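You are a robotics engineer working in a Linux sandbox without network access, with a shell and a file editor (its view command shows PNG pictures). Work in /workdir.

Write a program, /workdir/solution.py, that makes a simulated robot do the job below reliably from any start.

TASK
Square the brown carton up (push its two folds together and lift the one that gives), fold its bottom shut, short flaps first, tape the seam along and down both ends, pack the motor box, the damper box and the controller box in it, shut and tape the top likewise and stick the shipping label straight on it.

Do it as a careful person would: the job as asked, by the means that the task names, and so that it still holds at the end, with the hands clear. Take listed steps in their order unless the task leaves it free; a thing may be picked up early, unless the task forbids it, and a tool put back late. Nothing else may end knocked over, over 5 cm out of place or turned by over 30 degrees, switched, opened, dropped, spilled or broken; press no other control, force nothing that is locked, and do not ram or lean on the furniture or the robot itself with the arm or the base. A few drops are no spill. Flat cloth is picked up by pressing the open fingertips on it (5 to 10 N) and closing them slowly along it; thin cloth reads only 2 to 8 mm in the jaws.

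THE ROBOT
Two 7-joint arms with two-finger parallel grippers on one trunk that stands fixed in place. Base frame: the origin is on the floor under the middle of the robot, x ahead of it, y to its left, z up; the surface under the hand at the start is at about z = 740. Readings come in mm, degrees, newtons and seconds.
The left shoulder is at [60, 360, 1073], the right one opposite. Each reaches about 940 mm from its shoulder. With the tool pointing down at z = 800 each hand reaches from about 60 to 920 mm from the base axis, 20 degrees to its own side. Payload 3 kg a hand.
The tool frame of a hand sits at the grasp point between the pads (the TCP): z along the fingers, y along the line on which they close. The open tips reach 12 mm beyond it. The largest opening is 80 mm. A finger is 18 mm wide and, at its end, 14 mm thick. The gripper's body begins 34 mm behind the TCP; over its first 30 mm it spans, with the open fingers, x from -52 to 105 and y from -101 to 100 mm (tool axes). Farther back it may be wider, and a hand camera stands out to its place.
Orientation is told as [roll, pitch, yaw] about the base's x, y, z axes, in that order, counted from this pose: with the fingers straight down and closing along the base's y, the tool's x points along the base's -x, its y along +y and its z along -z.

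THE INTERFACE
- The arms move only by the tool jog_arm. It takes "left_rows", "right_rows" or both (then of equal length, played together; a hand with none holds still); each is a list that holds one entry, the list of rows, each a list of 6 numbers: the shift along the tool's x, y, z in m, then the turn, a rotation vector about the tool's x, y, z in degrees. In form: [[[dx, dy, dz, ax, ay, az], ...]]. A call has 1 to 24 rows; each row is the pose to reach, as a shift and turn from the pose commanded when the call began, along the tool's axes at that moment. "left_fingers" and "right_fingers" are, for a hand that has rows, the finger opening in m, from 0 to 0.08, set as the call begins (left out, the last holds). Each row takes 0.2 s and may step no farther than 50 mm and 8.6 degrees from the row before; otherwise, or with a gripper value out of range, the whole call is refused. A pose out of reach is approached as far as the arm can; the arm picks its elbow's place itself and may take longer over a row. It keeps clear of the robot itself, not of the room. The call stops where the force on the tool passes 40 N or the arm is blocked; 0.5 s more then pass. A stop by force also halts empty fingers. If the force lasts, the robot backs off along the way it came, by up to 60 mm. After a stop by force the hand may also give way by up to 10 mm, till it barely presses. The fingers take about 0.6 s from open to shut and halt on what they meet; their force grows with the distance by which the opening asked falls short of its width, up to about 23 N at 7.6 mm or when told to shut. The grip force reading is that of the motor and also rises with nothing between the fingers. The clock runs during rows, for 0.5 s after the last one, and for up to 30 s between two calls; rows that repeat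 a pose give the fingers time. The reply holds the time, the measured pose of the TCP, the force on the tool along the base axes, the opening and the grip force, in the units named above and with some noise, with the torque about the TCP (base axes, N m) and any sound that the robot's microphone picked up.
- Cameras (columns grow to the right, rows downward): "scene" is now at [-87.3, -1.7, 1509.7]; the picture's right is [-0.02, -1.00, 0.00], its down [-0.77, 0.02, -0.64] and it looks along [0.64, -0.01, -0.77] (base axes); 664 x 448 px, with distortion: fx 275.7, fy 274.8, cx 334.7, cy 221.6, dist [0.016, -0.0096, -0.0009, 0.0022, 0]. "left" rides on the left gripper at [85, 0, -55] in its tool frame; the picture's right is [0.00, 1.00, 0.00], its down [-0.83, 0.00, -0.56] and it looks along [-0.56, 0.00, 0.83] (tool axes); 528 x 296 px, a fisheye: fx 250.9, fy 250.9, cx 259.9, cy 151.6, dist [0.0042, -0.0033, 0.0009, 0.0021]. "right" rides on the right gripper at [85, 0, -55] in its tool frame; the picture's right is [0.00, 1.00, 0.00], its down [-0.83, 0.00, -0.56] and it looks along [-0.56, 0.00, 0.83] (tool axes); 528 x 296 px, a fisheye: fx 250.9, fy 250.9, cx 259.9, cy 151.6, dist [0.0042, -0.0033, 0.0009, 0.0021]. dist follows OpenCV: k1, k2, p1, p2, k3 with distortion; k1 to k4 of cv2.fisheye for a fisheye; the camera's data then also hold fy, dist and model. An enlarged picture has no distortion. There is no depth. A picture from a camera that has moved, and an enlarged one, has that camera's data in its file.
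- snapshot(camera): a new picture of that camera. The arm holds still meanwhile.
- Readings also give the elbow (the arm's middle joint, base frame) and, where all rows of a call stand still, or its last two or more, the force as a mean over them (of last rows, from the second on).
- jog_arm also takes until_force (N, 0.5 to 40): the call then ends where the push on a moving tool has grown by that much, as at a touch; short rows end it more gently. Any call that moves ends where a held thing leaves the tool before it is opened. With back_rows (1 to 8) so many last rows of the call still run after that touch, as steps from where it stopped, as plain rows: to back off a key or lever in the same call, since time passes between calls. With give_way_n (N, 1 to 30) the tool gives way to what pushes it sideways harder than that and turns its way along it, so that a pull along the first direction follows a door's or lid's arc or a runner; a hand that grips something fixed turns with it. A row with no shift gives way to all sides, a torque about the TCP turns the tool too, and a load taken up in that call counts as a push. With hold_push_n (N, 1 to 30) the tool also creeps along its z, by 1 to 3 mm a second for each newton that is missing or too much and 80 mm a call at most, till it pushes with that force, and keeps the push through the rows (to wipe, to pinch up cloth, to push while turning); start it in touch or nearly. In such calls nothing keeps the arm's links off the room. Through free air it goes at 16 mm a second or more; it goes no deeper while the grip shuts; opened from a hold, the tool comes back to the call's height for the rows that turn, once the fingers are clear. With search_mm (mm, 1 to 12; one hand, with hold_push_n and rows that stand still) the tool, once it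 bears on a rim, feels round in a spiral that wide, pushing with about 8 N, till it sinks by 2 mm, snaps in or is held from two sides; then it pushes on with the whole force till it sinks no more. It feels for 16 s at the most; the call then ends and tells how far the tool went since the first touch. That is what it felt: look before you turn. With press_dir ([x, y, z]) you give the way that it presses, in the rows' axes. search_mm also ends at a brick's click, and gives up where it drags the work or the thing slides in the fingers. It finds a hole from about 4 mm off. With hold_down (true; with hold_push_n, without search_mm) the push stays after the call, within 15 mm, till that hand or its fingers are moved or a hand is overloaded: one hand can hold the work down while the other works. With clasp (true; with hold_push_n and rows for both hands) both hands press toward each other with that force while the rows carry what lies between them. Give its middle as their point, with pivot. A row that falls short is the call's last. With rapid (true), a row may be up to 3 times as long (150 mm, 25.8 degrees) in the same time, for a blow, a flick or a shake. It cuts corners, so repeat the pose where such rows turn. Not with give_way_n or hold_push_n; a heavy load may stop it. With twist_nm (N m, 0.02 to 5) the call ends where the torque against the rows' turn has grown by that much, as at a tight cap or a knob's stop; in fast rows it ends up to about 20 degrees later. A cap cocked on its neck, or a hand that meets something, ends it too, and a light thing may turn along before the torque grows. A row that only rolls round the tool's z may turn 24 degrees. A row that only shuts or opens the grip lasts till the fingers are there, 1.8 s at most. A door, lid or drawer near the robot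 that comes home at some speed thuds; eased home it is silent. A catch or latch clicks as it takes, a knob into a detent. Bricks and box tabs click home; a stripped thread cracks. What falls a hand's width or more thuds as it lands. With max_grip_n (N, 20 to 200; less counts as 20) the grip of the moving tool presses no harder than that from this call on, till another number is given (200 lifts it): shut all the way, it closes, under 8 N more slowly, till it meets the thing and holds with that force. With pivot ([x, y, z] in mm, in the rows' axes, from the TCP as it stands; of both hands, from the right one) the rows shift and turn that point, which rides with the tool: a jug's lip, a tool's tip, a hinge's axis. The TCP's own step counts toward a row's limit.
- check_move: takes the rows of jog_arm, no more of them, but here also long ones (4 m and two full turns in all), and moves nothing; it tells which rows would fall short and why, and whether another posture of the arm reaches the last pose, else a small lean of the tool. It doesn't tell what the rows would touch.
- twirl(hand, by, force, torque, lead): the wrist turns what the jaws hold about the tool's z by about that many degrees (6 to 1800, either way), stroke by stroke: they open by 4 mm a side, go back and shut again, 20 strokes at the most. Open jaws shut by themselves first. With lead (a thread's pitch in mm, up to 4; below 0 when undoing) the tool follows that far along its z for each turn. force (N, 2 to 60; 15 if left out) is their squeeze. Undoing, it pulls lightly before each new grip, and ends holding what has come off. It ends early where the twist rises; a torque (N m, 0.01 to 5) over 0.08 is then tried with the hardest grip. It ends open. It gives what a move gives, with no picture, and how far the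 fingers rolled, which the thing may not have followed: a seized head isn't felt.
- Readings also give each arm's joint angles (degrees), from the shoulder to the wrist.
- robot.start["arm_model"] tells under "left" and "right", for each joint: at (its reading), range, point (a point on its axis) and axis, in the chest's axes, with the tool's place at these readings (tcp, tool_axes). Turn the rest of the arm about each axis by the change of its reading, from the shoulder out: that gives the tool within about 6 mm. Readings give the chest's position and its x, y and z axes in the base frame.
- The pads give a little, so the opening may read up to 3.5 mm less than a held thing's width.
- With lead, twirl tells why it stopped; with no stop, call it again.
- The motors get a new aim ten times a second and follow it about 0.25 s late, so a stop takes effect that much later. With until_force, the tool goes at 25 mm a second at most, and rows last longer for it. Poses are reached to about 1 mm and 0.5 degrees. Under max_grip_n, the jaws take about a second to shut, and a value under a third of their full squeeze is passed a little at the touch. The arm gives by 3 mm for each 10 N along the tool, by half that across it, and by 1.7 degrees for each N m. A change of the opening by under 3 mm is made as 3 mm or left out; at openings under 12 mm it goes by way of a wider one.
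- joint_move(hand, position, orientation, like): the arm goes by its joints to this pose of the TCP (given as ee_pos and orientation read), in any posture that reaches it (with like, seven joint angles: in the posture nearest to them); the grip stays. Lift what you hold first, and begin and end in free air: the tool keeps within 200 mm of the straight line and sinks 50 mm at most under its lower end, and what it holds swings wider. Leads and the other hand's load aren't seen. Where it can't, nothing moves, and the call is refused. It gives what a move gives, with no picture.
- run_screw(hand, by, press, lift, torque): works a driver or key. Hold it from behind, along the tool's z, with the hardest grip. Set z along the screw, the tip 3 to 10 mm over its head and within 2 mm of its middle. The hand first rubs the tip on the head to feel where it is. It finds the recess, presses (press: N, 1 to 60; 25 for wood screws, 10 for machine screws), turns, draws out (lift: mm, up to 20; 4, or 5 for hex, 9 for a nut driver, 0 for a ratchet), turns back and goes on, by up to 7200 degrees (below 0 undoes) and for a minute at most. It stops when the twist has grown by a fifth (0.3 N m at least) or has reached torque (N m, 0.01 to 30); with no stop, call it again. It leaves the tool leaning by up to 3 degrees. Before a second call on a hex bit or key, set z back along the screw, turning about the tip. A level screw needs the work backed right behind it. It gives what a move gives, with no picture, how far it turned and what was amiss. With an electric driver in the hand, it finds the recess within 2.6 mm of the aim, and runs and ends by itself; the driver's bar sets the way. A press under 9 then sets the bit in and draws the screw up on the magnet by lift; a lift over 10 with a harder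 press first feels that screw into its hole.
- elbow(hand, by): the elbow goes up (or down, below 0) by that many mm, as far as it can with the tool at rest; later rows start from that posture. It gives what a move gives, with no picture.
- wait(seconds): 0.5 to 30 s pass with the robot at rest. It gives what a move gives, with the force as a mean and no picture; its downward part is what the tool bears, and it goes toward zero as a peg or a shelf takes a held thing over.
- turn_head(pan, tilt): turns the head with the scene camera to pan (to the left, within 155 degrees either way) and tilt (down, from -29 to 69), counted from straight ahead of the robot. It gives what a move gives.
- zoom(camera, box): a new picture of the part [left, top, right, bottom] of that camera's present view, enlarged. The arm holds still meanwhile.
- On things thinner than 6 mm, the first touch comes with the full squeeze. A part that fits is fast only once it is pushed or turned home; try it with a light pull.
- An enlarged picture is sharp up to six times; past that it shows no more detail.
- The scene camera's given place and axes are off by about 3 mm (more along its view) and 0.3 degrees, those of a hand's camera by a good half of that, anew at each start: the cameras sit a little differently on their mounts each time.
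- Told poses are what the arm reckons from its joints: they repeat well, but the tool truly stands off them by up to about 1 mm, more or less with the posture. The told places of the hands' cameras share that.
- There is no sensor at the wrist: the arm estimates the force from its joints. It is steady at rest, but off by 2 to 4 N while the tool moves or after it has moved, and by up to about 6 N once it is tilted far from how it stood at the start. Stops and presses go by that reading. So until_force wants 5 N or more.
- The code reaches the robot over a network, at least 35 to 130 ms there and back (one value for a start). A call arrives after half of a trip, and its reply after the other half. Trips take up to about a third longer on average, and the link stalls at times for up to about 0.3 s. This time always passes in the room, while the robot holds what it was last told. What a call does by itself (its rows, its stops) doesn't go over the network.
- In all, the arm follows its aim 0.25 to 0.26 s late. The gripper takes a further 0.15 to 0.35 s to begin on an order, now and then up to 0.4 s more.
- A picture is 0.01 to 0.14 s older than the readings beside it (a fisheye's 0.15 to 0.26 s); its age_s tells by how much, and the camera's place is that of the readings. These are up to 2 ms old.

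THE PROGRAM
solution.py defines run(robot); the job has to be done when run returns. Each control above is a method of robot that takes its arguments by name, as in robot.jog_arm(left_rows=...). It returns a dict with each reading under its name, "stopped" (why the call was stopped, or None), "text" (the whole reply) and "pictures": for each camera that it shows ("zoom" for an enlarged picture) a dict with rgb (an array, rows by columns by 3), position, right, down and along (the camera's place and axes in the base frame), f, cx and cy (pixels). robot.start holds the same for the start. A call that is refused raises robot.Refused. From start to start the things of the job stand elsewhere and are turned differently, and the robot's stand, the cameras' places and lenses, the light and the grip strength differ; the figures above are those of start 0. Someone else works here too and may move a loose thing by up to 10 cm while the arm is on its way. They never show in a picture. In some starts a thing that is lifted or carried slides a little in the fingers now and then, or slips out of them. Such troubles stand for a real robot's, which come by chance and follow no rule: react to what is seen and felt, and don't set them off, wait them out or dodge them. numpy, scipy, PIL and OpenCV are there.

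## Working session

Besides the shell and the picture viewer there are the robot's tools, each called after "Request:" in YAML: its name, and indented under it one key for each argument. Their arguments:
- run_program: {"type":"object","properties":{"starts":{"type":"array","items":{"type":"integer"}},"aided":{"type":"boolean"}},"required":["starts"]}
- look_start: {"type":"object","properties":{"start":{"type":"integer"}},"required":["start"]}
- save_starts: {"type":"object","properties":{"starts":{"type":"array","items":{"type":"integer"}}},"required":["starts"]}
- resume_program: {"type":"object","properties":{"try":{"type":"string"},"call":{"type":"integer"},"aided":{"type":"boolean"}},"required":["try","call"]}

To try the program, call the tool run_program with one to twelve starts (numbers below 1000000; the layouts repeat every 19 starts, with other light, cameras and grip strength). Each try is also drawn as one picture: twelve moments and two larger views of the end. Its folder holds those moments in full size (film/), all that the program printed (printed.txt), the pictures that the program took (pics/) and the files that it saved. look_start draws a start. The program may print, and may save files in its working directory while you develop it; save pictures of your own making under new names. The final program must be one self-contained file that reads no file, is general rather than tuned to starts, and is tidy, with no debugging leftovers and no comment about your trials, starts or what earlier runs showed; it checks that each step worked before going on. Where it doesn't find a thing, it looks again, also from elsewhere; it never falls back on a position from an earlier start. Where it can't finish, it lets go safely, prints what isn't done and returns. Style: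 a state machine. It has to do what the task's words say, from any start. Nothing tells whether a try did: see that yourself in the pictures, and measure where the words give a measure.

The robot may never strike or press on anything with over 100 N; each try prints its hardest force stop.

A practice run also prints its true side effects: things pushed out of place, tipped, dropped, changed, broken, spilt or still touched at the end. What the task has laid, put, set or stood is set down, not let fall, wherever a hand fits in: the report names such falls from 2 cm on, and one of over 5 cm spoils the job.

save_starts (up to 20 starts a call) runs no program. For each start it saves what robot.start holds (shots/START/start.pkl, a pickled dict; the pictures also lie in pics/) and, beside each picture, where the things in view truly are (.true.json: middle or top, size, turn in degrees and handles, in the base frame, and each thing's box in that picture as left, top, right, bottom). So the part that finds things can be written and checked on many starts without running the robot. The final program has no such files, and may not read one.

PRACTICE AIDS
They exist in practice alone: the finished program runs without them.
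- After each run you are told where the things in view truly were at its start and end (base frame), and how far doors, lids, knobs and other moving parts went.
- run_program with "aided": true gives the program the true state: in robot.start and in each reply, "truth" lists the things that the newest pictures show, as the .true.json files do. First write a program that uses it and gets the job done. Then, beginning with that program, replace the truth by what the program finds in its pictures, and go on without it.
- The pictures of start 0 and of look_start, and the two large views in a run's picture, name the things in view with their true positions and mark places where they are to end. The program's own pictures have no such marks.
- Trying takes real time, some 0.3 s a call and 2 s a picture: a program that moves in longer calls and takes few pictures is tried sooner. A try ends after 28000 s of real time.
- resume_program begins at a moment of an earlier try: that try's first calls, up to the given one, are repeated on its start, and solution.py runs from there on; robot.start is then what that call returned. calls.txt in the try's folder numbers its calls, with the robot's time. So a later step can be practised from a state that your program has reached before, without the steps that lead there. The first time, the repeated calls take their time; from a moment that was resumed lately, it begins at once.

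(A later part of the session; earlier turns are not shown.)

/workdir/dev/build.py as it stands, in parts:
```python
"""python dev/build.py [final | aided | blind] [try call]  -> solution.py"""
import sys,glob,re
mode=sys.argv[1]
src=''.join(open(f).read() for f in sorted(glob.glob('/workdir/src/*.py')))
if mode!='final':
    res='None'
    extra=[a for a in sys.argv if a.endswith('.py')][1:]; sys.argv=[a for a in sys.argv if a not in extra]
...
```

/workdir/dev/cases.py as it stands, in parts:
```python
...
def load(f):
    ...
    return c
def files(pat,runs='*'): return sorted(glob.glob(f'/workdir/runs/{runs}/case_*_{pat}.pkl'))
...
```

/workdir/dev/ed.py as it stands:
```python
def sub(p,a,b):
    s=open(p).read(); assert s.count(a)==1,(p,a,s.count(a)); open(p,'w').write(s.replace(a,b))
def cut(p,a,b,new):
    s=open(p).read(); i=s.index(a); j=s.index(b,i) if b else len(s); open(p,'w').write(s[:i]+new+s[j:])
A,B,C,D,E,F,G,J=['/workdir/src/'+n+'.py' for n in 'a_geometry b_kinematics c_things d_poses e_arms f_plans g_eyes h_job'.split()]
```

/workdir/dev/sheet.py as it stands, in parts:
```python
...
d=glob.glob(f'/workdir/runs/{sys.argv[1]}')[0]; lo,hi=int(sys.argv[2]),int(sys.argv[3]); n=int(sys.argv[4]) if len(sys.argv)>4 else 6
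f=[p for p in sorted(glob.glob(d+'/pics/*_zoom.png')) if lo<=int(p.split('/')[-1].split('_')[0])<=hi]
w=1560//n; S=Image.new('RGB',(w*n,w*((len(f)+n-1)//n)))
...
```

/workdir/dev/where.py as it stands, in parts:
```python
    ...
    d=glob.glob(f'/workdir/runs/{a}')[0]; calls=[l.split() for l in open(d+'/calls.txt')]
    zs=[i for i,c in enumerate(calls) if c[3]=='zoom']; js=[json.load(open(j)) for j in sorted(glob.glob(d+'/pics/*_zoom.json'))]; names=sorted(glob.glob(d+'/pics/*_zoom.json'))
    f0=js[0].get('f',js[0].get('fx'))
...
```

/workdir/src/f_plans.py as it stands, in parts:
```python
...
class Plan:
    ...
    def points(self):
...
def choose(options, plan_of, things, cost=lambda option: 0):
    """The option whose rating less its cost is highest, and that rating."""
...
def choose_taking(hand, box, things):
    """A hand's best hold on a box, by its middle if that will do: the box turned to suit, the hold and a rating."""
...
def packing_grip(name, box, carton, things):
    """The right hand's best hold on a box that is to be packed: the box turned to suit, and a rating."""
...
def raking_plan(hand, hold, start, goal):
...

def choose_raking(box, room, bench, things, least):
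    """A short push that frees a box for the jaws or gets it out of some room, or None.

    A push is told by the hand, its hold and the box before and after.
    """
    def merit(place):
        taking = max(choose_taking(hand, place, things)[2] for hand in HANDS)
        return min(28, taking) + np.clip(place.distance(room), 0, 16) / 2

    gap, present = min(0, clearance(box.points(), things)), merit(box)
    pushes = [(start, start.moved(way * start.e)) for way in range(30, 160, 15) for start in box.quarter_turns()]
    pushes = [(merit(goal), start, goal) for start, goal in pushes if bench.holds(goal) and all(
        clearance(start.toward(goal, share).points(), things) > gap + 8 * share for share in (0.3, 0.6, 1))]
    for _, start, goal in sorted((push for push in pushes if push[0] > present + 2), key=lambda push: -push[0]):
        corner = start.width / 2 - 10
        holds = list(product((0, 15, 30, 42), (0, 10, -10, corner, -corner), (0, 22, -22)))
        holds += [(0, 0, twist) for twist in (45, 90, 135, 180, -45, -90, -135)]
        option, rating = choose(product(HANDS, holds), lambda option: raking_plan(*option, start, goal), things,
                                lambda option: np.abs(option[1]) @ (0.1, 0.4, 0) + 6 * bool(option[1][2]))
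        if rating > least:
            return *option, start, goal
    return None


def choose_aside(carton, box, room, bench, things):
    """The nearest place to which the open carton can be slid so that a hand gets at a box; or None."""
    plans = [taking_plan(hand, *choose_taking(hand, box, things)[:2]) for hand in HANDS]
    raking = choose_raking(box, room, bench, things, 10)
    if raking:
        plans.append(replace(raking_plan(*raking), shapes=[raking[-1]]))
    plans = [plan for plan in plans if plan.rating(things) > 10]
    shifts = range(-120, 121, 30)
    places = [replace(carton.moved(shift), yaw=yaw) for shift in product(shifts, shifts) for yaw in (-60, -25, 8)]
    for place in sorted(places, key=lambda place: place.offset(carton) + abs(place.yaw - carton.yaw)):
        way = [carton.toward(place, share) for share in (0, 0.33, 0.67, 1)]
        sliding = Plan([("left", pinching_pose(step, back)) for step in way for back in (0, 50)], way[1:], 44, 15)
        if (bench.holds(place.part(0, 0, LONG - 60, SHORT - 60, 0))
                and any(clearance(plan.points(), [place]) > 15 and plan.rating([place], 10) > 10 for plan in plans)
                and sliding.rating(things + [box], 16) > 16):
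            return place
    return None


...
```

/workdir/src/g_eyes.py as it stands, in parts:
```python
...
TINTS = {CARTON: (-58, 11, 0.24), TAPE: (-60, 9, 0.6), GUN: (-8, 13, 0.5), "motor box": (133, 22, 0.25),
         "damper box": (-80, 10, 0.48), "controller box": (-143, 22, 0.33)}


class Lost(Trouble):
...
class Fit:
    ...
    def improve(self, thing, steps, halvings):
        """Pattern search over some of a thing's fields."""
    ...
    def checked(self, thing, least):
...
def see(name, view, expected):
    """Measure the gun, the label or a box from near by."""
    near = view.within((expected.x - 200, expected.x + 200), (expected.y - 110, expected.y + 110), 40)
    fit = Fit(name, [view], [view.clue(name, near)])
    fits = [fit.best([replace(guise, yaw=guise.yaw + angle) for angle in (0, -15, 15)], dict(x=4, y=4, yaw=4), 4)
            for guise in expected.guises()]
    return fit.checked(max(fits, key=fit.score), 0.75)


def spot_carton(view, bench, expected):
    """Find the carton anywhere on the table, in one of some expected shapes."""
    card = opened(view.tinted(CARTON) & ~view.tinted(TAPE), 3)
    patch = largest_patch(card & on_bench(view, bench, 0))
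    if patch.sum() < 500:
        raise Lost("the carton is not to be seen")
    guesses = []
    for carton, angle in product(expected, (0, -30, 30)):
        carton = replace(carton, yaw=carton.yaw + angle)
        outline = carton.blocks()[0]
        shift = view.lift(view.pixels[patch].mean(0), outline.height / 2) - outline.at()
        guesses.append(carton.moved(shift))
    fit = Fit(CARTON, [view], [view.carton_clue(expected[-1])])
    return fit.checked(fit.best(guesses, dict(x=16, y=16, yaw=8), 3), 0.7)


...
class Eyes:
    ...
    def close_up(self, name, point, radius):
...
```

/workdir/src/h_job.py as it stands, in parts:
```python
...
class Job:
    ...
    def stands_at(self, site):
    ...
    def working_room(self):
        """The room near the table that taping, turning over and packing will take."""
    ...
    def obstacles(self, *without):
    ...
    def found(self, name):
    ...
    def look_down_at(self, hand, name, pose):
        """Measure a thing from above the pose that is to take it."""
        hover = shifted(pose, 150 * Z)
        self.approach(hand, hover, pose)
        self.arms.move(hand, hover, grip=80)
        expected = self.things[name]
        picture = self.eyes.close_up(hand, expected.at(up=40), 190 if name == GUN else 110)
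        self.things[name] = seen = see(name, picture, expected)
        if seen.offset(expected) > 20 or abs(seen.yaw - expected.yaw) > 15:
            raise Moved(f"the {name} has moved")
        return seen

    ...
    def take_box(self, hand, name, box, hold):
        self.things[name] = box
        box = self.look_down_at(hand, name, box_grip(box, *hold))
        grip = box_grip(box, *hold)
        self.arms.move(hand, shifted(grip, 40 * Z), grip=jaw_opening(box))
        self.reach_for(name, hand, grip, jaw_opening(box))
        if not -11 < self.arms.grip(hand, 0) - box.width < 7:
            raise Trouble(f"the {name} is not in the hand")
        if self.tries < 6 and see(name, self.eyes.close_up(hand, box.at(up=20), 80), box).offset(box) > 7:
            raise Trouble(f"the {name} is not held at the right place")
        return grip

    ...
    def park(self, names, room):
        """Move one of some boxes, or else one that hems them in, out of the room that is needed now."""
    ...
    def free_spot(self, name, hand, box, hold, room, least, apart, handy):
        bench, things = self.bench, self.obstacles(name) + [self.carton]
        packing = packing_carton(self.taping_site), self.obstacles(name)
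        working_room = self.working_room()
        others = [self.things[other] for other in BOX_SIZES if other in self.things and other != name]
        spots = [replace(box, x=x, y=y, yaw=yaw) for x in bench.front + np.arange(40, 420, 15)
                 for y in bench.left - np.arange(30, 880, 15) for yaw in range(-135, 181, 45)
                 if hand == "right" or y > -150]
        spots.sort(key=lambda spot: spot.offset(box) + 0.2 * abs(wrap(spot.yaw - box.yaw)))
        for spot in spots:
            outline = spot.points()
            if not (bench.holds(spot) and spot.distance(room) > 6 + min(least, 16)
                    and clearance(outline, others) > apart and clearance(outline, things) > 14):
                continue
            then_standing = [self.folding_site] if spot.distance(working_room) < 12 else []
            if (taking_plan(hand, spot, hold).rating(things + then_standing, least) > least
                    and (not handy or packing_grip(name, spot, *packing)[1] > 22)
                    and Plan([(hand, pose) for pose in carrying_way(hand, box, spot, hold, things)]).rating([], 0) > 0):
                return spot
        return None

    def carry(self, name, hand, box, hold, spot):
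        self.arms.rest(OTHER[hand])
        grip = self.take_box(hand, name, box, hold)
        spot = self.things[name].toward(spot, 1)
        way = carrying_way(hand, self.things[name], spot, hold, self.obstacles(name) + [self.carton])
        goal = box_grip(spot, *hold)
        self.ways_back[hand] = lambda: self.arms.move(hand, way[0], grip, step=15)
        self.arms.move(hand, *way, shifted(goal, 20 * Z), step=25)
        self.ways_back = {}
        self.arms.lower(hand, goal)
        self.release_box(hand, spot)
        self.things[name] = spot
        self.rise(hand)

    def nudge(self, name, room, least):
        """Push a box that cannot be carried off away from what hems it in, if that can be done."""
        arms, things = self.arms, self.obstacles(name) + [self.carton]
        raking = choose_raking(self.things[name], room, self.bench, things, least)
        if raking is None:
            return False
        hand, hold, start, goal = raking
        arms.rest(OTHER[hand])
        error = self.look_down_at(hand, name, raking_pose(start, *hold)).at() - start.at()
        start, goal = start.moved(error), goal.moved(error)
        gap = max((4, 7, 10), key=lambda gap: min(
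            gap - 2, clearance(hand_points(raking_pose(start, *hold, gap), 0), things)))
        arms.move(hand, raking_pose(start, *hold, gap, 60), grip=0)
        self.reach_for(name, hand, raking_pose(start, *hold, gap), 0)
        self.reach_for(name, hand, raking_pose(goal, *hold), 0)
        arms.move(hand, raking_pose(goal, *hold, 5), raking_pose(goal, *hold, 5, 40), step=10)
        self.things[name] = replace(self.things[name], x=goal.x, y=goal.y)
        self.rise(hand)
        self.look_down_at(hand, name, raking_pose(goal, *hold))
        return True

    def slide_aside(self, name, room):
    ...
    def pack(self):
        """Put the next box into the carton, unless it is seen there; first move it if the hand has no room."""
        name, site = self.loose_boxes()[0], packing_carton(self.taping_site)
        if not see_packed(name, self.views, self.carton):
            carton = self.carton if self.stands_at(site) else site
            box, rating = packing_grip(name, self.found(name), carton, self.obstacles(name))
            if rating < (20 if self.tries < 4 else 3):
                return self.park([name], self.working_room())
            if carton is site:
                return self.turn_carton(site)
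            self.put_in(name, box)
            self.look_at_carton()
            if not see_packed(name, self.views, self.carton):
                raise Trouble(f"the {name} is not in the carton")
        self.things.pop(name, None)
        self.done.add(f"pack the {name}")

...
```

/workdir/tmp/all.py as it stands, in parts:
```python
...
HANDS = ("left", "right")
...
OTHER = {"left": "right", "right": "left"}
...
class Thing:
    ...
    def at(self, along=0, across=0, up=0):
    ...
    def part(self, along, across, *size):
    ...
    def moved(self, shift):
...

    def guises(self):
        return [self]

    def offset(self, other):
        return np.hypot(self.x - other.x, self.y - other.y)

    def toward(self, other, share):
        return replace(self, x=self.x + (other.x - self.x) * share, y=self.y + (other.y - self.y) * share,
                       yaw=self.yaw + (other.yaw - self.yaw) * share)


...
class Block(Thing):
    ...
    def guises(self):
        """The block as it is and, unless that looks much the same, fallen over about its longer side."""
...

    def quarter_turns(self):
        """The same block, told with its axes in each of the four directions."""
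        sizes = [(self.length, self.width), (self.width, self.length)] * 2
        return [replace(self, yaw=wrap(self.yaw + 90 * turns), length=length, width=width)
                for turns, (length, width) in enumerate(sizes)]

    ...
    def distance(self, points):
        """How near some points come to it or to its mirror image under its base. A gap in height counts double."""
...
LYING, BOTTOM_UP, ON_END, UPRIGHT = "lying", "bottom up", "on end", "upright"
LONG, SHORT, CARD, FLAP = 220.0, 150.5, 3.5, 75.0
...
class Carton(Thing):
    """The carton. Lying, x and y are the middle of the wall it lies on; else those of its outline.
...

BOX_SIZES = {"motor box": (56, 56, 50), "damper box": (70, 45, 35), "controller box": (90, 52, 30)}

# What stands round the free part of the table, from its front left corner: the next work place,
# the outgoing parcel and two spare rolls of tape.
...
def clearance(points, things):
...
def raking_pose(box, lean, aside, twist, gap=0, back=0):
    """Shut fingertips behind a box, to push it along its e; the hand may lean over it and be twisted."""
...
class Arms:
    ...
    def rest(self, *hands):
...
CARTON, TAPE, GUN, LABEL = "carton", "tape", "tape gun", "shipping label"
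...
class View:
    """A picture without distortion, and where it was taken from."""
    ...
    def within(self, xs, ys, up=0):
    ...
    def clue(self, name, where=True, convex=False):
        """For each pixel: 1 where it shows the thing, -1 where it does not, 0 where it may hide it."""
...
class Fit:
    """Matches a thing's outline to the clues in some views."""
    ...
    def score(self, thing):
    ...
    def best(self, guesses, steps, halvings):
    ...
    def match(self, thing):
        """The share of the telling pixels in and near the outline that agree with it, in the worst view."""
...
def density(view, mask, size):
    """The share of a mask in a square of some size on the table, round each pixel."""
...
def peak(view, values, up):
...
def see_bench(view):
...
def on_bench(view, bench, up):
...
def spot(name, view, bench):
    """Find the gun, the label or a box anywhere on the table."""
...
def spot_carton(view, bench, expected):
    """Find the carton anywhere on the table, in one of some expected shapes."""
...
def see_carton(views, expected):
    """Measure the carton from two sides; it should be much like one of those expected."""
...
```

```bash
cd /workdir && cat dev/cases.py; cat dev/x_held.py | head -40; cat dev/dry2.py | head -80
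```

```text
import pickle,cv2,glob,sys,numpy as np
sys.path[:0]=['/workdir/dev','/workdir/tmp']
src=''.join(open(f).read() for f in sorted(glob.glob('/workdir/src/*.py')))
open('/workdir/tmp/all.py','w').write(src)
import importlib; S=importlib.import_module('all')
pt=open('/workdir/dev/patch.py').read(); exec(pt[pt.index('def true_carton'):pt.index('def keep')],S.__dict__)
np.set_printoptions(suppress=True, precision=1, legacy='1.25')
def load(f):
    c=pickle.load(open(f,'rb'))
    for p in c['pics']: p['rgb']=cv2.imdecode(p['rgb'],-1)
    c['args']=eval(c['args'],S.__dict__); c['true']=eval(c['true'],S.__dict__); c['f']=f
    return c
def files(pat,runs='*'): return sorted(glob.glob(f'/workdir/runs/{runs}/case_*_{pat}.pkl'))
def montage(ims,out,cols,size=None):
    ims=[cv2.resize(i,size,interpolation=cv2.INTER_AREA) if size else i for i in ims]
    h=max(i.shape[0] for i in ims); w=max(i.shape[1] for i in ims); rows=-(-len(ims)//cols)
    M=np.zeros((rows*h,cols*w,3),np.uint8)
    for k,i in enumerate(ims): M[k//cols*h:k//cols*h+i.shape[0],k%cols*w:k%cols*w+i.shape[1]]=i if i.ndim==3 else i[...,None]
    cv2.imwrite(out,M[...,::-1])
def run(robot):
    s=robot.start; arms=Arms(robot); eyes=Eyes(robot,arms)
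    eyes.cameras={c:robot.snapshot(camera=c)['pictures'][c] for c in ('scene','right')}
    T={t['name']:t for t in robot.snapshot(camera='right').get('truth',[])}
    p,R=arms.pose('right'); name='damper box'; hold=BERTHS[name].hold
    box=Block(0,0,bearing(R[:,0]),*BOX_SIZES[name]); g=box_grip(box,*hold); print(np.round(g[1]-R,2).tolist())
    held=replace(box.moved(p-g[0]),base=(p-g[0])[2]); eyes.table_tints['right']=np.array(TT)
    v=eyes.close_up('right',held.at(up=held.base+held.height/2),80)
    print(held,see_held(name,v,held),T[name]['centre'],T[name]['tilt'])
"""dry run of src with a fake robot:  python dev/dry2.py starts..."""
import warnings; warnings.simplefilter('ignore')
import sys,glob,pickle,time,traceback,numpy as np
sys.path[:0]=['/workdir/dev','/workdir/tmp']
import ik,lays
src=''.join(open(f).read() for f in sorted(glob.glob('/workdir/src/*.py')))
open('/workdir/tmp/all.py','w').write(src)
import importlib; S=importlib.import_module('all')
pt=open('/workdir/dev/patch.py').read(); exec(pt[pt.index('def true_carton'):pt.index('def keep')],S.__dict__)
Rot=S.Rotation
np.set_printoptions(suppress=True, precision=1, legacy='1.25')
V='-v' in sys.argv
class Fake:
    class Refused(Exception): pass
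    def __init__(s,start):
        s.start=pickle.load(open(f'/workdir/shots/{start}/start.pkl','rb')); s.n=0; s.rows=0; s.q={}; s.job=None; s.said=set()
        s.P={h:(np.array(s.start[h+'_ee_pos']),Rot.from_euler('xyz',s.start[h+'_orientation'],degrees=True).as_matrix()@S.FINGERS_DOWN) for h in S.HANDS}; s.w={'left':80,'right':80}
    def rd(s):
        r={'clock':0,'stopped':None,'text':'clock\nheard: rip, snap','truth':[],'pictures':s.start['pictures']}
        fr={f.f_code.co_name:f for f,_ in traceback.walk_stack(None)}; F=[0,0,0]
        if 'break_folds' in fr: F=list(14*s.job.carton.e)
        for h,(p,R) in s.P.items():
            r.update({h+'_ee_pos':list(p),h+'_orientation':list(Rot.from_matrix(R@S.FINGERS_DOWN).as_euler('xyz',degrees=True)),h+'_wrist_force':F,h+'_grip_width':s.w[h]})
        return r
    def where(s):
        fr=[f for f in traceback.extract_stack() if f.name in S.Job.__dict__]; return ' '.join(f'{f.name}:{f.lineno}' for f in (fr[:1]+fr[1:][-1:]))
    def say(s,t):
        if (s.where(),t[:8]) not in s.said: print('   ',s.where(),t); s.said.add((s.where(),t[:8]))
    def jog_arm(s,**k):
        s.n+=1; QS={}
        for h in S.HANDS:
            if h+'_rows' not in k: QS[h]=[ik.best(h,*s.P[h])[1]]*24; continue
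            p,R=s.P[h]; ms=[]; cl=[]
            if h+'_fingers' in k:
                s.w[h]=k[h+'_fingers']*1000
                if s.w[h]==0:
                    fr={f.f_code.co_name:f for f,_ in traceback.walk_stack(None)}
                    s.w[h]=fr['take_box'].f_locals['box'].width if 'take_box' in fr else 3 if 'pinch' in fr else 22 if 'take_gun' in fr else 0
            rows=k[h+'_rows'][0]; s.rows+=len(rows)
            for i,r in enumerate(rows):
                q=p+R@np.array(r[:3])*1000; Q=R@Rot.from_rotvec(np.radians(r[3:])).as_matrix()
                if i%2==0 or i==len(rows)-1:
                    ms.append(ik.best(h,q,Q)); pts=S.hand_points((q,Q),s.w[h])
                    cl.append(min((S.clearance(pts,[t]),n) for n,t in list(s.job.things.items())+[('bench',s.job.bench)]) if s.job.bench else (99,''))
            QS[h]=[m[1] for m in ms]; s.P[h]=(q,Q); i=int(np.argmin([m[0] for m in ms]))
            if ms[i][0]<8: s.say(f'{h} margin {ms[i][0]:.0f} row {i+1}/{len(ms)} {ms[i][1]} sw {ms[i][2]}')
            w=s.where()
            if min(cl)[0]<6 and not any(x in w for x in('take_box','carry','release_box','park','pack','put_in','lay_gun','nudge','label','reach_for')) and not(('tape' in w or 'gun' in w) and min(cl)[1]==S.GUN and h=='right'): s.say(f'{h} clear {min(cl)[0]:.0f} {min(cl)[1]}')
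        G=[(ik.gap(a,c),i) for i,(a,c) in enumerate(zip(QS['left'],QS['right'])) if a and c]
        if G and min(G)[0][0]<20 and min(G)[0][1] not in('H1H2','BT'): s.say(f'gap {min(G)}')
        return s.rd()
    def joint_move(s,hand,position,orientation,like=None):
        s.n+=1; s.P[hand]=(np.array(position),Rot.from_euler('xyz',orientation,degrees=True).as_matrix()@S.FINGERS_DOWN)
        Q={h:ik.best(h,*s.P[h]) for h in S.HANDS}
        if Q[hand][0]<8: s.say(f'{hand} JM margin {Q[hand]} {s.P[hand][0]}')
        elif all(q[1] for q in Q.values()):
            g=ik.gap(Q['left'][1],Q['right'][1])
            if g[0]<40 and g[1]!='BT': s.say(f'JM gap {g} '+str([s.P[h][0].round() for h in S.HANDS]))
        return s.rd()
    def elbow(s,**k): s.n+=1; s.packed=True; return s.rd()
    def wait(s,**k): s.n+=1; return s.rd()
    def zoom(s,**k): s.n+=1; return {'pictures':{'zoom':s.start['pictures']['scene']}}
import json,os
def truth(n):
    T=lays.T(n)
    f=f'/workdir/tmp/truth{n%19}.json'
    if os.path.exists(f):
        for k,t in json.load(open(f)).items(): T.setdefault(k,t)
    for t in T.values(): t['n']=0
    return T
LAY=eval(open('/workdir/tmp/layouts.txt').read(),S.__dict__); from all import *
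m=open('/workdir/dev/mc.py').read(); exec(m[m.index('def mixed'):m.index('def sim')])
if __name__=='__main__':
  for n in [int(a) for a in sys.argv[1:] if a[0]!='-']:
    D=LAY[n] if n<19 else mixed(np.random.default_rng(n)); print('== start',n,'front',round(D['bench'].front),'left',round(D['bench'].left),'leaf',round(D['bench'].leaflet.x),'gun',S.brief(D['things'][S.GUN]),'lab',S.brief(D['things'][S.LABEL]))
    R=Fake(n%19); job=S.Job(R); R.job=job; S.Eyes.close_up=lambda *a:None
    S.see_bench=lambda p:D['bench']; S.spot=lambda nm,p,b:job.things.get(nm) or D['things'][nm]; S.see=lambda nm,p,e:e
    S.see_tape=lambda *a:True; S.see_packed=lambda *a:R.packed; S.see_label=lambda v,c:S.stuck_label(c) if nm in('lay_label','rub_label') else None; S.spot_carton=lambda p,b,g:g[0] if g[0].x else D['carton']; S.see_carton=lambda p,e:e[0]
    state=job.survey
    def carry(name,hand,box,hold,spot,f=job.carry): print(f'    {nm} carry {name[:3]} {hand[0]} {hold} {box.x:.0f},{box.y:.0f},{box.yaw:.0f} -> {spot.x:.0f},{spot.y:.0f},{spot.yaw:.0f}'); f(name,hand,box,hold,spot)
```

```bash
cd /workdir && python - <<'E'
import sys; sys.path.insert(0,'dev')
from ed import *
cut(C,'''    def guises(self):
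        """The block as it is and''','''    def quarter_turns''','''    def guises(self):
        """The block as it is and, unless that looks much the same, fallen over about either side and turned."""
        fallen = [replace(self, yaw=self.yaw + angle, height=getattr(self, side), **{side: self.height})
                  for side in ("width", "length") for angle in (0, 90)]
        return [self] + [guise for guise in fallen if abs(guise.height - self.height) > 8]

''')
E
cat > tmp/gui.py <<'E'
import sys,warnings,time; sys.path.insert(0,'/workdir/dev'); warnings.simplefilter('ignore')
from cases import *
from all import *
kind=sys.argv[1]; rows=[]
for f in files('see_'+kind):
    try: c=load(f)
    except Exception as e: continue
    p=c['pics'][0]
    if 'table_tint' not in p: continue
    name,exp=c['args'][0],c['args'][-1]
    if not isinstance(exp,Block): continue
    view=View(p,p['table_tint']); t0=time.process_time()
    near = view.within((exp.x - 200, exp.x + 200), (exp.y - 110, exp.y + 110), 40)
    fit = Fit(name, [view], [view.clue(name, near)])
    fits = [fit.best([replace(g, yaw=g.yaw + a) for a in (0, -15, 15)], dict(x=4, y=4, yaw=4), 4) for g in exp.guises()]
    sc=[fit.score(g) for g in fits]; m=[fit.match(g) for g in fits]; k=1+int(np.argmax(sc[1:]))
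    tall=[i for i,g in enumerate(fits) if g.height>50]; j=max(tall,key=lambda i:sc[i]) if tall else 0
    rows.append((sc[k]/max(sc[0],1),f[14:],exp.height,m[0],fits[k].height,m[k],sc[j]/max(sc[0],1),m[j],time.process_time()-t0))
rows.sort(reverse=True)
print(len(rows),'match0 percentiles',np.percentile([r[3] for r in rows],(0,2,5,10,50)).round(3).tolist(),'tall ratio',np.percentile([r[6] for r in rows],(50,90,98,100)).round(3).tolist(),'time',np.mean([r[-1] for r in rows]))
for r in rows[:12]: print(' '.join(f'{v:.3f}' if isinstance(v,float) else str(v) for v in r))
E
(python tmp/gui.py dam > tmp/gd.txt 2>&1 &) ; sleep 3; python tmp/gui.py con > tmp/gc.txt 2>&1; sleep 20; cat tmp/gd.txt tmp/gc.txt
```

```text
133 match0 percentiles [0.8, 0.956, 0.962, 0.971, 0.983] tall ratio [0.89, 0.915, 0.933, 0.935] time 1.5434576815112784
1.283 086_start65/case_259_see_dam.pkl 35 0.800 45 0.988 0.914 0.820 1.735
1.282 086_start65/case_275_see_dam.pkl 35 0.801 45 0.991 0.909 0.820 1.629
0.988 076_start44/case_031_see_dam.pkl 35 0.959 45 0.950 0.681 0.731 1.999
0.987 076_start44/case_057_see_dam.pkl 35 0.958 45 0.950 0.682 0.731 1.996
0.987 076_start44/case_048_see_dam.pkl 35 0.958 45 0.949 0.682 0.730 1.997
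0.986 076_start44/case_005_see_dam.pkl 35 0.953 45 0.945 0.674 0.727 1.978
0.978 076_start46/case_067_see_dam.pkl 35 0.985 45 0.964 0.639 0.725 1.863
0.977 076_start46/case_059_see_dam.pkl 35 0.986 45 0.964 0.638 0.722 1.955
0.977 076_start46/case_025_see_dam.pkl 35 0.986 45 0.964 0.638 0.724 1.922
0.977 076_start46/case_063_see_dam.pkl 35 0.986 45 0.964 0.638 0.725 1.823
0.977 076_start46/case_005_see_dam.pkl 35 0.987 45 0.964 0.639 0.722 2.102
0.977 076_start46/case_009_see_dam.pkl 35 0.986 45 0.964 0.639 0.725 1.946
145 match0 percentiles [0.632, 0.967, 0.968, 0.97, 0.987] tall ratio [0.801, 0.967, 0.985, 2.099] time 1.7754858246344831
2.099 076_start44/case_042_see_con.pkl 30 0.632 52 0.983 2.099 0.983 2.087
0.996 076_start44/case_058_see_con.pkl 30 0.988 52 0.980 0.996 0.980 2.128
0.994 076_start44/case_049_see_con.pkl 30 0.988 52 0.977 0.994 0.977 2.150
0.984 076_start41/case_006_see_con.pkl 30 0.974 52 0.963 0.984 0.963 2.068
0.983 076_start50/case_074_see_con.pkl 30 0.995 52 0.975 0.983 0.975 2.023
0.983 076_start50/case_090_see_con.pkl 30 0.994 52 0.974 0.983 0.974 1.966
0.983 076_start50/case_106_see_con.pkl 30 0.995 52 0.975 0.983 0.975 2.014
0.983 076_start50/case_006_see_con.pkl 30 0.995 52 0.974 0.983 0.974 1.991
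0.983 076_start50/case_042_see_con.pkl 30 0.995 52 0.975 0.983 0.975 1.909
0.983 076_start50/case_025_see_con.pkl 30 0.995 52 0.975 0.983 0.975 1.926
0.983 076_start50/case_058_see_con.pkl 30 0.995 52 0.974 0.983 0.974 1.953
0.969 076_start39/case_023_see_con.pkl 30 0.981 52 0.955 0.969 0.955 2.227
```

```bash
cd /workdir && cat > tmp/r184.py <<'E'
import sys,warnings,time,json; sys.path.insert(0,'/workdir/dev'); warnings.simplefilter('ignore')
from cases import *
from all import *
from PIL import Image
D='runs/121_start184/pics/'
def ld(n):
    j=json.load(open(D+n+'_zoom.json')); j['rgb']=np.array(Image.open(D+n+'_zoom.png').convert('RGB')); return j
b=S.brief
v=View(ld('004')); bench=see_bench(v); c0=Carton(0,0,-95,LYING,2)
rough=spot_carton(v,bench,[c0]); vl,vr=View(ld('008')),View(ld('009')); c=see_carton([vl,vr],[rough]); err=np.clip(rough.at(SHORT/2)-c.at(SHORT/2),-20,20)
for n in ('293','306'):
    v3=View(ld(n),v.table_tint); v3.origin-=err
    name='damper box'; sp=spot(name,v3,bench); fit=Fit(name,[v3],[v3.clue(name,on_bench(v3,bench,30))]); print('spot',b(sp),fit.match(sp),fit.score(sp))
    for g in sp.guises():
        g=fit.best([g],dict(x=8,y=8,yaw=10),3); print('    ',b(g),round(fit.match(g),3),round(fit.score(g)))
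for n in ('302','314'):
    view=View(ld(n),vr.table_tint); exp=sp
    near = view.within((exp.x - 200, exp.x + 200), (exp.y - 110, exp.y + 110), 40)
    fit = Fit(name, [view], [view.clue(name, near)])
    for g in exp.guises():
        g=fit.best([replace(g, yaw=g.yaw + a) for a in (0, -15, 15)], dict(x=4, y=4, yaw=4), 4); print(n,b(g),round(fit.match(g),3),round(fit.score(g)))
# gun
rows=[]
for f in files('see_tap'):
    try: c=load(f)
    except Exception: continue
    p=c['pics'][0]; exp=c['args'][-1]
    if 'table_tint' not in p or not isinstance(exp,Gun): continue
    if not (exp.hub_side or len(rows)<25 or f[14:17]>'090'): continue
    view=View(p,p['table_tint']); name=GUN
    near = view.within((exp.x - 200, exp.x + 200), (exp.y - 110, exp.y + 110), 40)
    fit = Fit(name, [view], [view.clue(name, near)])
    fits=[fit.best([replace(g, yaw=g.yaw + a) for a in (0, -15, 15)], dict(x=4, y=4, yaw=4), 4) for g in exp.guises()]
    rows.append((f[14:26],[(g.hub_side,round(float(fit.match(g)),2)) for g in fits]))
for r in rows[::max(1,len(rows)//25)]: print(r)
print('wrong guise max',max(sorted(m for _,m in r[1])[-2] for r in rows))
E
python tmp/r184.py
```

```text
spot B(496.2 52.5 -5.0 70 45 35 0) 0.8754098360655738 951.9488525390625
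     B(496.2 52.5 -5.0 70 45 35 0) 0.875 952
     B(492.2 51.5 -15.0 70 35 45 0) 0.867 934
     B(492.2 53.5 100.0 70 35 45 0) 0.696 670
     B(480.2 52.5 -5.0 35 45 70 0) 0.883 961
     B(480.2 52.5 55.0 35 45 70 0) 0.972 1048
spot B(497.2 52.5 172.5 70 45 35 0) 0.8668280871670703 952.5174560546875
     B(497.2 52.5 172.5 70 45 35 0) 0.867 953
     B(494.2 52.5 167.5 70 35 45 0) 0.867 933
     B(491.2 52.5 275.0 70 35 45 0) 0.689 650
     B(482.2 52.5 172.5 35 45 70 0) 0.889 966
     B(481.2 52.5 235.0 35 45 70 0) 0.969 1049
302 B(486.7 68.5 230.2 70 45 35 0) 0.729 7390
302 B(483.2 62.5 170.5 70 35 45 0) 0.695 6442
302 B(482.2 60.5 297.2 70 35 45 0) 0.686 6504
302 B(477.2 56.0 226.2 35 45 70 0) 0.995 10854
302 B(477.2 56.0 226.2 35 45 70 0) 0.995 10854
314 B(487.2 67.0 226.5 70 45 35 0) 0.733 7263
314 B(480.2 62.5 172.5 70 35 45 0) 0.691 6314
314 B(481.2 60.5 298.5 70 35 45 0) 0.683 6417
314 B(476.7 55.5 226.2 35 45 70 0) 0.995 10756
314 B(476.7 55.5 226.2 35 45 70 0) 0.995 10756
('074_start5/c', [(0, 0.94), (1, 0.61), (-1, 0.67)])
('074_start5/c', [(0, 0.96), (1, 0.61), (-1, 0.67)])
('081_start39/', [(0, 0.95), (1, 0.61), (-1, 0.68)])
('081_start41/', [(0, 0.95), (1, 0.63), (-1, 0.68)])
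('081_start41/', [(0, 0.56), (1, 0.57), (-1, 0.64)])
('081_start44/', [(0, 0.97), (1, 0.62), (-1, 0.68)])
('081_start46/', [(0, 0.89), (1, 0.6), (-1, 0.68)])
('081_start50/', [(0, 0.97), (1, 0.61), (-1, 0.66)])
('081_start50/', [(0, 0.94), (1, 0.61), (-1, 0.67)])
('082_start40/', [(0, 0.95), (1, 0.61), (-1, 0.67)])
('082_start42/', [(0, 0.97), (1, 0.62), (-1, 0.67)])
('082_start47/', [(0, 0.96), (1, 0.61), (-1, 0.66)])
('082_start48/', [(0, 0.97), (1, 0.61), (-1, 0.67)])
('092_start62/', [(0, 0.94), (1, 0.6), (-1, 0.66)])
('094_start62/', [(0, 0.94), (1, 0.6), (-1, 0.66)])
('095_start77/', [(0, 0.97), (1, 0.61), (-1, 0.66)])
('095_start79/', [(0, 0.97), (1, 0.61), (-1, 0.67)])
('095_start80/', [(0, 0.94), (1, 0.6), (-1, 0.67)])
('095_start82/', [(0, 0.96), (1, 0.6), (-1, 0.66)])
('095_start83/', [(0, 0.93), (1, 0.59), (-1, 0.66)])
('095_start84/', [(0, 0.64), (1, 0.85), (-1, 0.93)])
('095_start84/', [(0, 0.64), (1, 0.84), (-1, 0.92)])
('095_start86/', [(0, 0.95), (1, 0.61), (-1, 0.67)])
('095_start86/', [(0, 0.96), (1, 0.61), (-1, 0.66)])
('095_start88/', [(0, 0.96), (1, 0.6), (-1, 0.65)])
('095_start89/', [(0, 0.95), (1, 0.6), (-1, 0.65)])
('095_start90/', [(0, 0.91), (1, 0.6), (-1, 0.69)])
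('096_start84/', [(0, 0.64), (-1, 0.91)])
('096_start84/', [(0, 0.63), (-1, 0.89)])
('096_start84/', [(0, 0.6), (-1, 0.85)])
('096_start84/', [(0, 0.36), (-1, 0.54)])
('096_start84/', [(0, 0.35), (-1, 0.53)])
('097_start84/', [(0, 0.66), (-1, 0.92)])
('099_start77/', [(0, 0.96), (1, 0.6), (-1, 0.65)])
('099_start77/', [(0, 0.97), (1, 0.61), (-1, 0.67)])
('100_start77/', [(0, 0.0), (1, 0.0), (-1, 0.0)])
('110_start114', [(0, 0.95), (1, 0.6), (-1, 0.65)])
wrong guise max 0.85
```

```bash
cd /workdir && cat > tmp/gui2.py <<'E'
import sys,warnings,time; sys.path.insert(0,'/workdir/dev'); warnings.simplefilter('ignore')
from cases import *
from all import *
kind=sys.argv[1]; rows=[]
for f in files('spot_'+kind):
    try: c=load(f)
    except Exception as e: continue
    p=c['pics'][0]
    if 'table_tint' not in p: continue
    name,bench=c['args'][0],c['args'][-1]
    view=View(p,p['table_tint'])
    clue = view.clue(name, on_bench(view, bench, 30)); place = peak(view, density(view, clue > 0, 70), 25)
    fit=Fit(name,[view],[clue]); steps=dict(x=8,y=8,yaw=10)
    t=fit.best([Block(*place, yaw, *BOX_SIZES[name]) for yaw in (0, 45, 90, 135)],steps,3); m0=fit.match(t)
    g=fit.best(t.guises(),steps,3)
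    rows.append((m0,fit.match(g),g.height,t.offset(g),f[14:]))
rows.sort()
print(len(rows),np.percentile([r[0] for r in rows],(2,5,10,25,50)).round(3).tolist())
for r in rows:
    if r[2]!=BOX_SIZES[name][2] and r[0]<0.93: print(' '.join(f'{v:.3f}' if isinstance(v,float) else str(v) for v in r))
E
(python tmp/gui2.py dam > tmp/gd.txt 2>&1 &) ; sleep 3; python tmp/gui2.py con > tmp/gc.txt 2>&1; sleep 10; cat tmp/gd.txt tmp/gc.txt
```

```text
250 [0.56, 0.787, 0.858, 0.878, 0.915]
0.263 0.301 45 4.000 082_start40/case_283_spot_dam.pkl
0.440 0.480 70 0.000 086_start74/case_224_spot_dam.pkl
0.712 0.764 45 10.000 082_start56/case_347_spot_dam.pkl
0.763 0.796 70 21.840 095_start80/case_308_spot_dam.pkl
0.818 0.810 70 17.889 095_start80/case_003_spot_dam.pkl
0.868 0.896 70 12.649 083_start57/case_022_spot_dam.pkl
0.872 0.872 70 12.649 081_start39/case_073_spot_dam.pkl
0.873 0.874 70 12.649 081_start39/case_274_spot_dam.pkl
0.875 0.892 70 12.649 083_start58/case_066_spot_dam.pkl
0.880 0.902 70 12.649 076_start38/case_075_spot_dam.pkl
0.881 0.902 45 4.000 095_start86/case_010_spot_dam.pkl
0.882 0.900 70 12.649 076_start38/case_037_spot_dam.pkl
0.882 0.911 45 4.000 095_start86/case_003_spot_dam.pkl
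0.882 0.907 70 10.198 081_start38/case_010_spot_dam.pkl
0.888 0.901 45 4.000 083_start59/case_010_spot_dam.pkl
0.889 0.894 70 16.763 083_start57/case_010_spot_dam.pkl
0.890 0.907 45 3.000 086_start59/case_003_spot_dam.pkl
0.890 0.902 70 15.811 083_start57/case_003_spot_dam.pkl
0.890 0.898 70 12.369 110_start114/case_030_spot_dam.pkl
0.891 0.906 45 2.000 083_start59/case_003_spot_dam.pkl
0.891 0.909 45 4.000 086_start59/case_010_spot_dam.pkl
0.892 0.908 70 12.649 076_start38/case_003_spot_dam.pkl
0.892 0.908 70 12.649 081_start38/case_003_spot_dam.pkl
0.896 0.914 70 14.866 110_start114/case_010_spot_dam.pkl
0.897 0.920 45 4.123 083_start67/case_010_spot_dam.pkl
0.898 0.913 45 8.602 095_start94/case_173_spot_dam.pkl
0.899 0.914 45 8.602 095_start94/case_159_spot_dam.pkl
0.900 0.913 70 17.000 095_start79/case_268_spot_dam.pkl
0.903 0.922 45 4.123 076_start44/case_029_spot_dam.pkl
0.905 0.917 70 12.649 110_start114/case_003_spot_dam.pkl
0.906 0.922 45 4.000 076_start44/case_046_spot_dam.pkl
0.909 0.937 45 4.472 082_start45/case_010_spot_dam.pkl
0.911 0.952 45 5.000 083_start74/case_010_spot_dam.pkl
0.912 0.921 45 5.657 086_start66/case_283_spot_dam.pkl
0.913 0.936 45 4.472 082_start45/case_021_spot_dam.pkl
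0.914 0.957 45 3.162 086_start74/case_010_spot_dam.pkl
0.915 0.938 45 5.000 082_start45/case_003_spot_dam.pkl
0.916 0.951 45 4.000 083_start74/case_278_spot_dam.pkl
0.916 0.950 45 4.000 083_start74/case_195_spot_dam.pkl
0.917 0.951 45 4.000 083_start74/case_234_spot_dam.pkl
0.919 0.942 45 4.472 082_start47/case_010_spot_dam.pkl
0.920 0.942 45 4.472 082_start47/case_003_spot_dam.pkl
0.921 0.928 45 5.657 086_start66/case_295_spot_dam.pkl
0.922 0.929 45 5.657 086_start66/case_049_spot_dam.pkl
0.923 0.932 45 5.657 095_start85/case_010_spot_dam.pkl
0.924 0.935 45 4.000 086_start65/case_251_spot_dam.pkl
0.924 0.954 45 4.123 095_start85/case_003_spot_dam.pkl
0.926 0.960 45 5.099 086_start65/case_267_spot_dam.pkl
251 [0.772, 0.836, 0.861, 0.912, 0.934]
0.811 0.816 52 12.000 079_start13/case_003_spot_con.pkl
0.811 0.816 52 12.000 080_start13/case_003_spot_con.pkl
0.831 0.839 52 12.166 095_start79/case_010_spot_con.pkl
0.847 0.896 52 15.620 082_start56/case_347_spot_con.pkl
0.853 0.875 52 12.042 082_start56/case_211_spot_con.pkl
0.860 0.872 52 12.728 082_start56/case_279_spot_con.pkl
0.885 0.890 52 9.000 082_start53/case_003_spot_con.pkl
0.896 0.927 52 12.042 083_start67/case_003_spot_con.pkl
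0.901 0.928 52 12.166 083_start67/case_082_spot_con.pkl
0.912 0.936 52 8.062 083_start69/case_276_spot_con.pkl
0.923 0.930 52 12.649 076_start39/case_037_spot_con.pkl
0.928 0.944 52 11.705 086_start70/case_307_spot_con.pkl
```

```bash
cd /workdir && python - <<'E'
import sys; sys.path.insert(0,'dev')
from ed import *
sub(C,'''    def toward(self, other, share):''','''    def resembles(self, other):
        return (self.offset(other) <= 20 and abs(self.yaw - other.yaw) <= 15
                and replace(self, x=other.x, y=other.y, yaw=other.yaw) == other)

    def toward(self, other, share):''')
sub(C,'''"controller box": (90, 52, 30)}
''','''"controller box": (90, 52, 30)}
TALLEST = 50
''')
cut(G,'''    fits = [fit.best([replace(guise''','''def spot_carton''','''    fits = []
    for guise in expected.guises():
        fits.append(fit.best([replace(guise, yaw=guise.yaw + angle) for angle in (0, -15, 15)], FINE_STEPS, 4))
        if fit.match(fits[0]) > 0.95:
            break
    return fit.checked(max(fits, key=fit.score), 0.75)


def see_held(name, view, box):
    """Whether a box is between the jaws where it was measured."""
    return Fit(name, [view]).improve(box, FINE_STEPS, 3).offset(box) < 7


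''')
sub(G,'''"controller box": (-143, 22, 0.33)}
''','''"controller box": (-143, 22, 0.33)}
FINE_STEPS = {"x": 4, "y": 4, "yaw": 4}
''')
sub(J,'''        if seen.offset(expected) > 20 or abs(seen.yaw - expected.yaw) > 15:''','''        if not seen.resembles(expected):''')
sub(J,'''        if self.tries < 6 and see(name, self.eyes.close_up(hand, box.at(up=20), 80), box).offset(box) > 7:''',
'''        if self.tries < 6 and not see_held(name, self.eyes.close_up(hand, box.at(up=20), 80), box):''')
cut(F,'''def choose_raking(box''','''def choose_aside''','''def choose_push(start, goal, things):
    """The best hand and hold for pushing a box from one place to another, and a rating."""
    corner = start.width / 2 - 10
    holds = list(product((0, 15, 30, 42), (0, 10, -10, corner, -corner), (0, 22, -22)))
    holds += [(0, 0, twist) for twist in (45, 90, 135, 180, -45, -90, -135)]
    return choose(product(HANDS, holds), lambda option: raking_plan(*option, start, goal), things,
                  lambda option: np.abs(option[1]) @ (0.1, 0.4, 0) + 6 * bool(option[1][2]))


def choose_raking(box, room, bench, things, least):
    """A short push that frees a box for the jaws or gets it out of some room, or None.

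    A push is told by the hand, its hold and the box before and after.
    """
    def merit(place):
        taking = max(choose_taking(hand, place, things)[2] for hand in HANDS)
        return min(28, taking) + np.clip(place.distance(room), 0, 16) / 2

    gap, present = min(0, clearance(box.points(), things)), merit(box)
    pushes = [(start, start.moved(way * start.e)) for way in range(30, 160, 15) for start in box.quarter_turns()]
    pushes = [(merit(goal), start, goal) for start, goal in pushes if bench.holds(goal) and all(
        clearance(start.toward(goal, share).points(), things) > gap + 8 * share for share in (0.3, 0.6, 1))]
    for _, start, goal in sorted((push for push in pushes if push[0] > present + 2), key=lambda push: -push[0]):
        option, rating = choose_push(start, goal, things)
        if rating > least:
            return *option, start, goal
    return None


def choose_toppling(box, bench, things):
    """A push that lays a standing box flat, or None."""
    for start in box.quarter_turns():
        flat = start.part(start.length / 2 + start.height / 2, 0, start.height + 20, start.width, start.length)
        if start.length < start.width and bench.holds(flat) and clearance(flat.points(), things) > 5:
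            goal = start.moved(45 * start.e)
            option, rating = choose_push(start, goal, things)
            if rating > 16:
                return *option, start, goal
    return None


''')
sub(J,'''                    and (not handy or packing_grip(name, spot, *packing)[1] > 22)
''','''                    and (not handy or packing_grip(name, spot, *packing)[1] > 22)
                    and (spot.height <= TALLEST or choose_toppling(spot, bench, things))
''')
cut(J,'''        arms, things = self.arms, self.obstacles(name) + [self.carton]
        raking = choose_raking(''','''        arms.rest(OTHER[hand])
        error =''','''        push = choose_raking(self.things[name], room, self.bench, self.obstacles(name) + [self.carton], least)
        if push:
            self.push_box(name, *push)
        return bool(push)

    def topple_box(self, name):
        """Push over a box that stands too tall for the carton; first move it if it has no room to lie down."""
        push = choose_toppling(self.things[name], self.bench, self.obstacles(name) + [self.carton])
        if push:
            self.push_box(name, *push)
        else:
            self.park([name], self.working_room())

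    def push_box(self, name, hand, hold, start, goal):
        arms, things = self.arms, self.obstacles(name) + [self.carton]
''')
sub(J,'''        self.look_down_at(hand, name, raking_pose(goal, *hold))
        return True
''','''        self.look_down_at(hand, name, raking_pose(goal, *hold))
''')
sub(J,'''            carton = self.carton if self.stands_at(site) else site
            box, rating = packing_grip(name, self.found(name), carton, self.obstacles(name))
''','''            if self.found(name).height > TALLEST:
                return self.topple_box(name)
            carton = self.carton if self.stands_at(site) else site
            box, rating = packing_grip(name, self.things[name], carton, self.obstacles(name))
''')
E
awk 'length>120' src/*.py; grep -n "def nudge" -A40 src/h_job.py; cat dev/x_aside.py | head -30; grep -n "state" runs/110_start114/states.txt | tail -3 | cut -c1-1200
```

```text
343:    def nudge(self, name, room, least):
344-        """Push a box that cannot be carried off away from what hems it in, if that can be done."""
345-        push = choose_raking(self.things[name], room, self.bench, self.obstacles(name) + [self.carton], least)
346-        if push:
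347-            self.push_box(name, *push)
348-        return bool(push)
349-
350-    def topple_box(self, name):
351-        """Push over a box that stands too tall for the carton; first move it if it has no room to lie down."""
352-        push = choose_toppling(self.things[name], self.bench, self.obstacles(name) + [self.carton])
353-        if push:
354-            self.push_box(name, *push)
355-        else:
356-            self.park([name], self.working_room())
357-
358-    def push_box(self, name, hand, hold, start, goal):
359-        arms, things = self.arms, self.obstacles(name) + [self.carton]
360-        arms.rest(OTHER[hand])
361-        error = self.look_down_at(hand, name, raking_pose(start, *hold)).at() - start.at()
362-        start, goal = start.moved(error), goal.moved(error)
363-        gap = max((4, 7, 10), key=lambda gap: min(
364-            gap - 2, clearance(hand_points(raking_pose(start, *hold, gap), 0), things)))
365-        arms.move(hand, raking_pose(start, *hold, gap, 60), grip=0)
366-        self.reach_for(name, hand, raking_pose(start, *hold, gap), 0)
367-        self.reach_for(name, hand, raking_pose(goal, *hold), 0)
368-        arms.move(hand, raking_pose(goal, *hold, 5), raking_pose(goal, *hold, 5, 40), step=10)
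369-        self.things[name] = replace(self.things[name], x=goal.x, y=goal.y)
370-        self.rise(hand)
371-        self.look_down_at(hand, name, raking_pose(goal, *hold))
372-
373-    def slide_aside(self, name, room):
374-        """Slide the carton away from a box that it hems in, if it has a flap to take it by."""
375-        carton = self.carton
376-        if carton.stance not in (BOTTOM_UP, UPRIGHT) or carton.left > 10:
377-            return False
378-        place = choose_aside(carton, self.things[name], room, self.bench, self.obstacles(name))
379-        if place is None or place.offset(carton) + abs(place.yaw - carton.yaw) < 20:
380-            return False
381-        self.turn_carton(place)
382-        return True
383-

_pack=Job.pack; ASIDE=[((-50,-30),-25),((-30,30),-60)]
def pack(s):
    if ASIDE and s.stands_at(packing_carton(s.taping_site)) and len(s.loose_boxes())==len(ASIDE):
        d,yaw=ASIDE.pop(0); place=replace(s.carton.moved(d),yaw=yaw); print('aside to',brief(place)); s.turn_carton(place); print('   got',brief(s.carton)); return
    return _pack(s)
Job.pack=pack; MAX_TROUBLE=3
24:349 {'bench': Bench(front=336.0242728407201, left=310.20406518666056, leaflet=Block(x=757.6566450811855, y=-162.87853490350997, yaw=5.0, length=0, width=420, height=265, base=0)), 'carton': Carton(x=541.7742728407201, y=-121.5, yaw=36.5, stance='upright', shear=91.5, left=46.0, right=47.5, near=86, far=86, sealed=False), 'outcome': None, 'things': {'shipping label': Label(x=680.8485199716653, y=154.3076300949882, yaw=217.5, up=75), 'tape gun': Gun(x=555.3373082627651, y=-459.7570635282644, yaw=15.5, hub_side=0)}, 'squaring_site': Carton(x=496.0242728407201, y=-40, yaw=-75, stance='lying', shear=2, left=0, right=0, near=0, far=0, sealed=False), 'folding_site': Carton(x=541.0242728407201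, y=-120, yaw=-35, stance='bottom up', shear=90, left=0, right=0, near=0, far=0, sealed=False), 'taping_site': Carton(x=541.0242728407201, y=-120, yaw=35, stance='bottom up', shear=90, left=0, right=0, near=0, far=0, sealed=False), 'gun_home': Gun(x=555.3373082627651, y=-459.7570635282644, yaw=15.5, hub_side=0), 'gun_away': False, 'done': {'turn the carton upright', 'square the carton', 'pack the damper box', 'pack the controller box', 'fold the bottom shut', 'pack the motor box', 'fold the top shu
25:398 {'bench': Bench(front=336.0242728407201, left=310.20406518666056, leaflet=Block(x=757.6566450811855, y=-162.87853490350997, yaw=5.0, length=0, width=420, height=265, base=0)), 'carton': Carton(x=541.7742728407201, y=-121.5, yaw=35.75, stance='upright', shear=92.5, left=90, right=90, near=90, far=90, sealed=True), 'outcome': None, 'things': {'shipping label': Label(x=680.8485199716653, y=154.3076300949882, yaw=217.5, up=75), 'tape gun': Gun(x=557.0873082627651, y=-459.7570635282644, yaw=15.5, hub_side=0)}, 'squaring_site': Carton(x=496.0242728407201, y=-40, yaw=-75, stance='lying', shear=2, left=0, right=0, near=0, far=0, sealed=False), 'folding_site': Carton(x=541.0242728407201, y=-120, yaw=-35, stance='bottom up', shear=90, left=0, right=0, near=0, far=0, sealed=False), 'taping_site': Carton(x=541.0242728407201, y=-120, yaw=35, stance='bottom up', shear=90, left=0, right=0, near=0, far=0, sealed=False), 'gun_home': Gun(x=557.0873082627651, y=-459.7570635282644, yaw=15.5, hub_side=0), 'gun_away': False, 'done': {'turn the carton upright', 'square the carton', 'pack the damper box', 'pack the controller box', 'fold the bottom shut', 'pack the motor box', 'fold the top shut', 
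26:430 {'bench': Bench(front=336.0242728407201, left=310.20406518666056, leaflet=Block(x=757.6566450811855, y=-162.87853490350997, yaw=5.0, length=0, width=420, height=265, base=0)), 'carton': Carton(x=542.1492728407201, y=-120.75, yaw=37.25, stance='upright', shear=91.5, left=90, right=90, near=90, far=90, sealed=True), 'outcome': None, 'things': {'shipping label': Label(x=679.8485199716653, y=154.3076300949882, yaw=217.0, up=75), 'tape gun': Gun(x=557.0873082627651, y=-459.7570635282644, yaw=15.5, hub_side=0)}, 'squaring_site': Carton(x=496.0242728407201, y=-40, yaw=-75, stance='lying', shear=2, left=0, right=0, near=0, far=0, sealed=False), 'folding_site': Carton(x=541.0242728407201, y=-120, yaw=-35, stance='bottom up', shear=90, left=0, right=0, near=0, far=0, sealed=False), 'taping_site': Carton(x=541.0242728407201, y=-120, yaw=35, stance='bottom up', shear=90, left=0, right=0, near=0, far=0, sealed=False), 'gun_home': Gun(x=557.0873082627651, y=-459.7570635282644, yaw=15.5, hub_side=0), 'gun_away': False, 'done': {'turn the carton upright', 'square the carton', 'pack the damper box', 'pack the controller box', 'fold the bottom shut', 'pack the motor box', 'fold the top shut',
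```

```bash
cd /workdir && echo 'MAX_TROUBLE=8' > tmp/x_more.py && python dev/build.py blind tmp/x_more.py && python -c "import ast;ast.parse(open('solution.py').read())"
```

```text
(no output)
```

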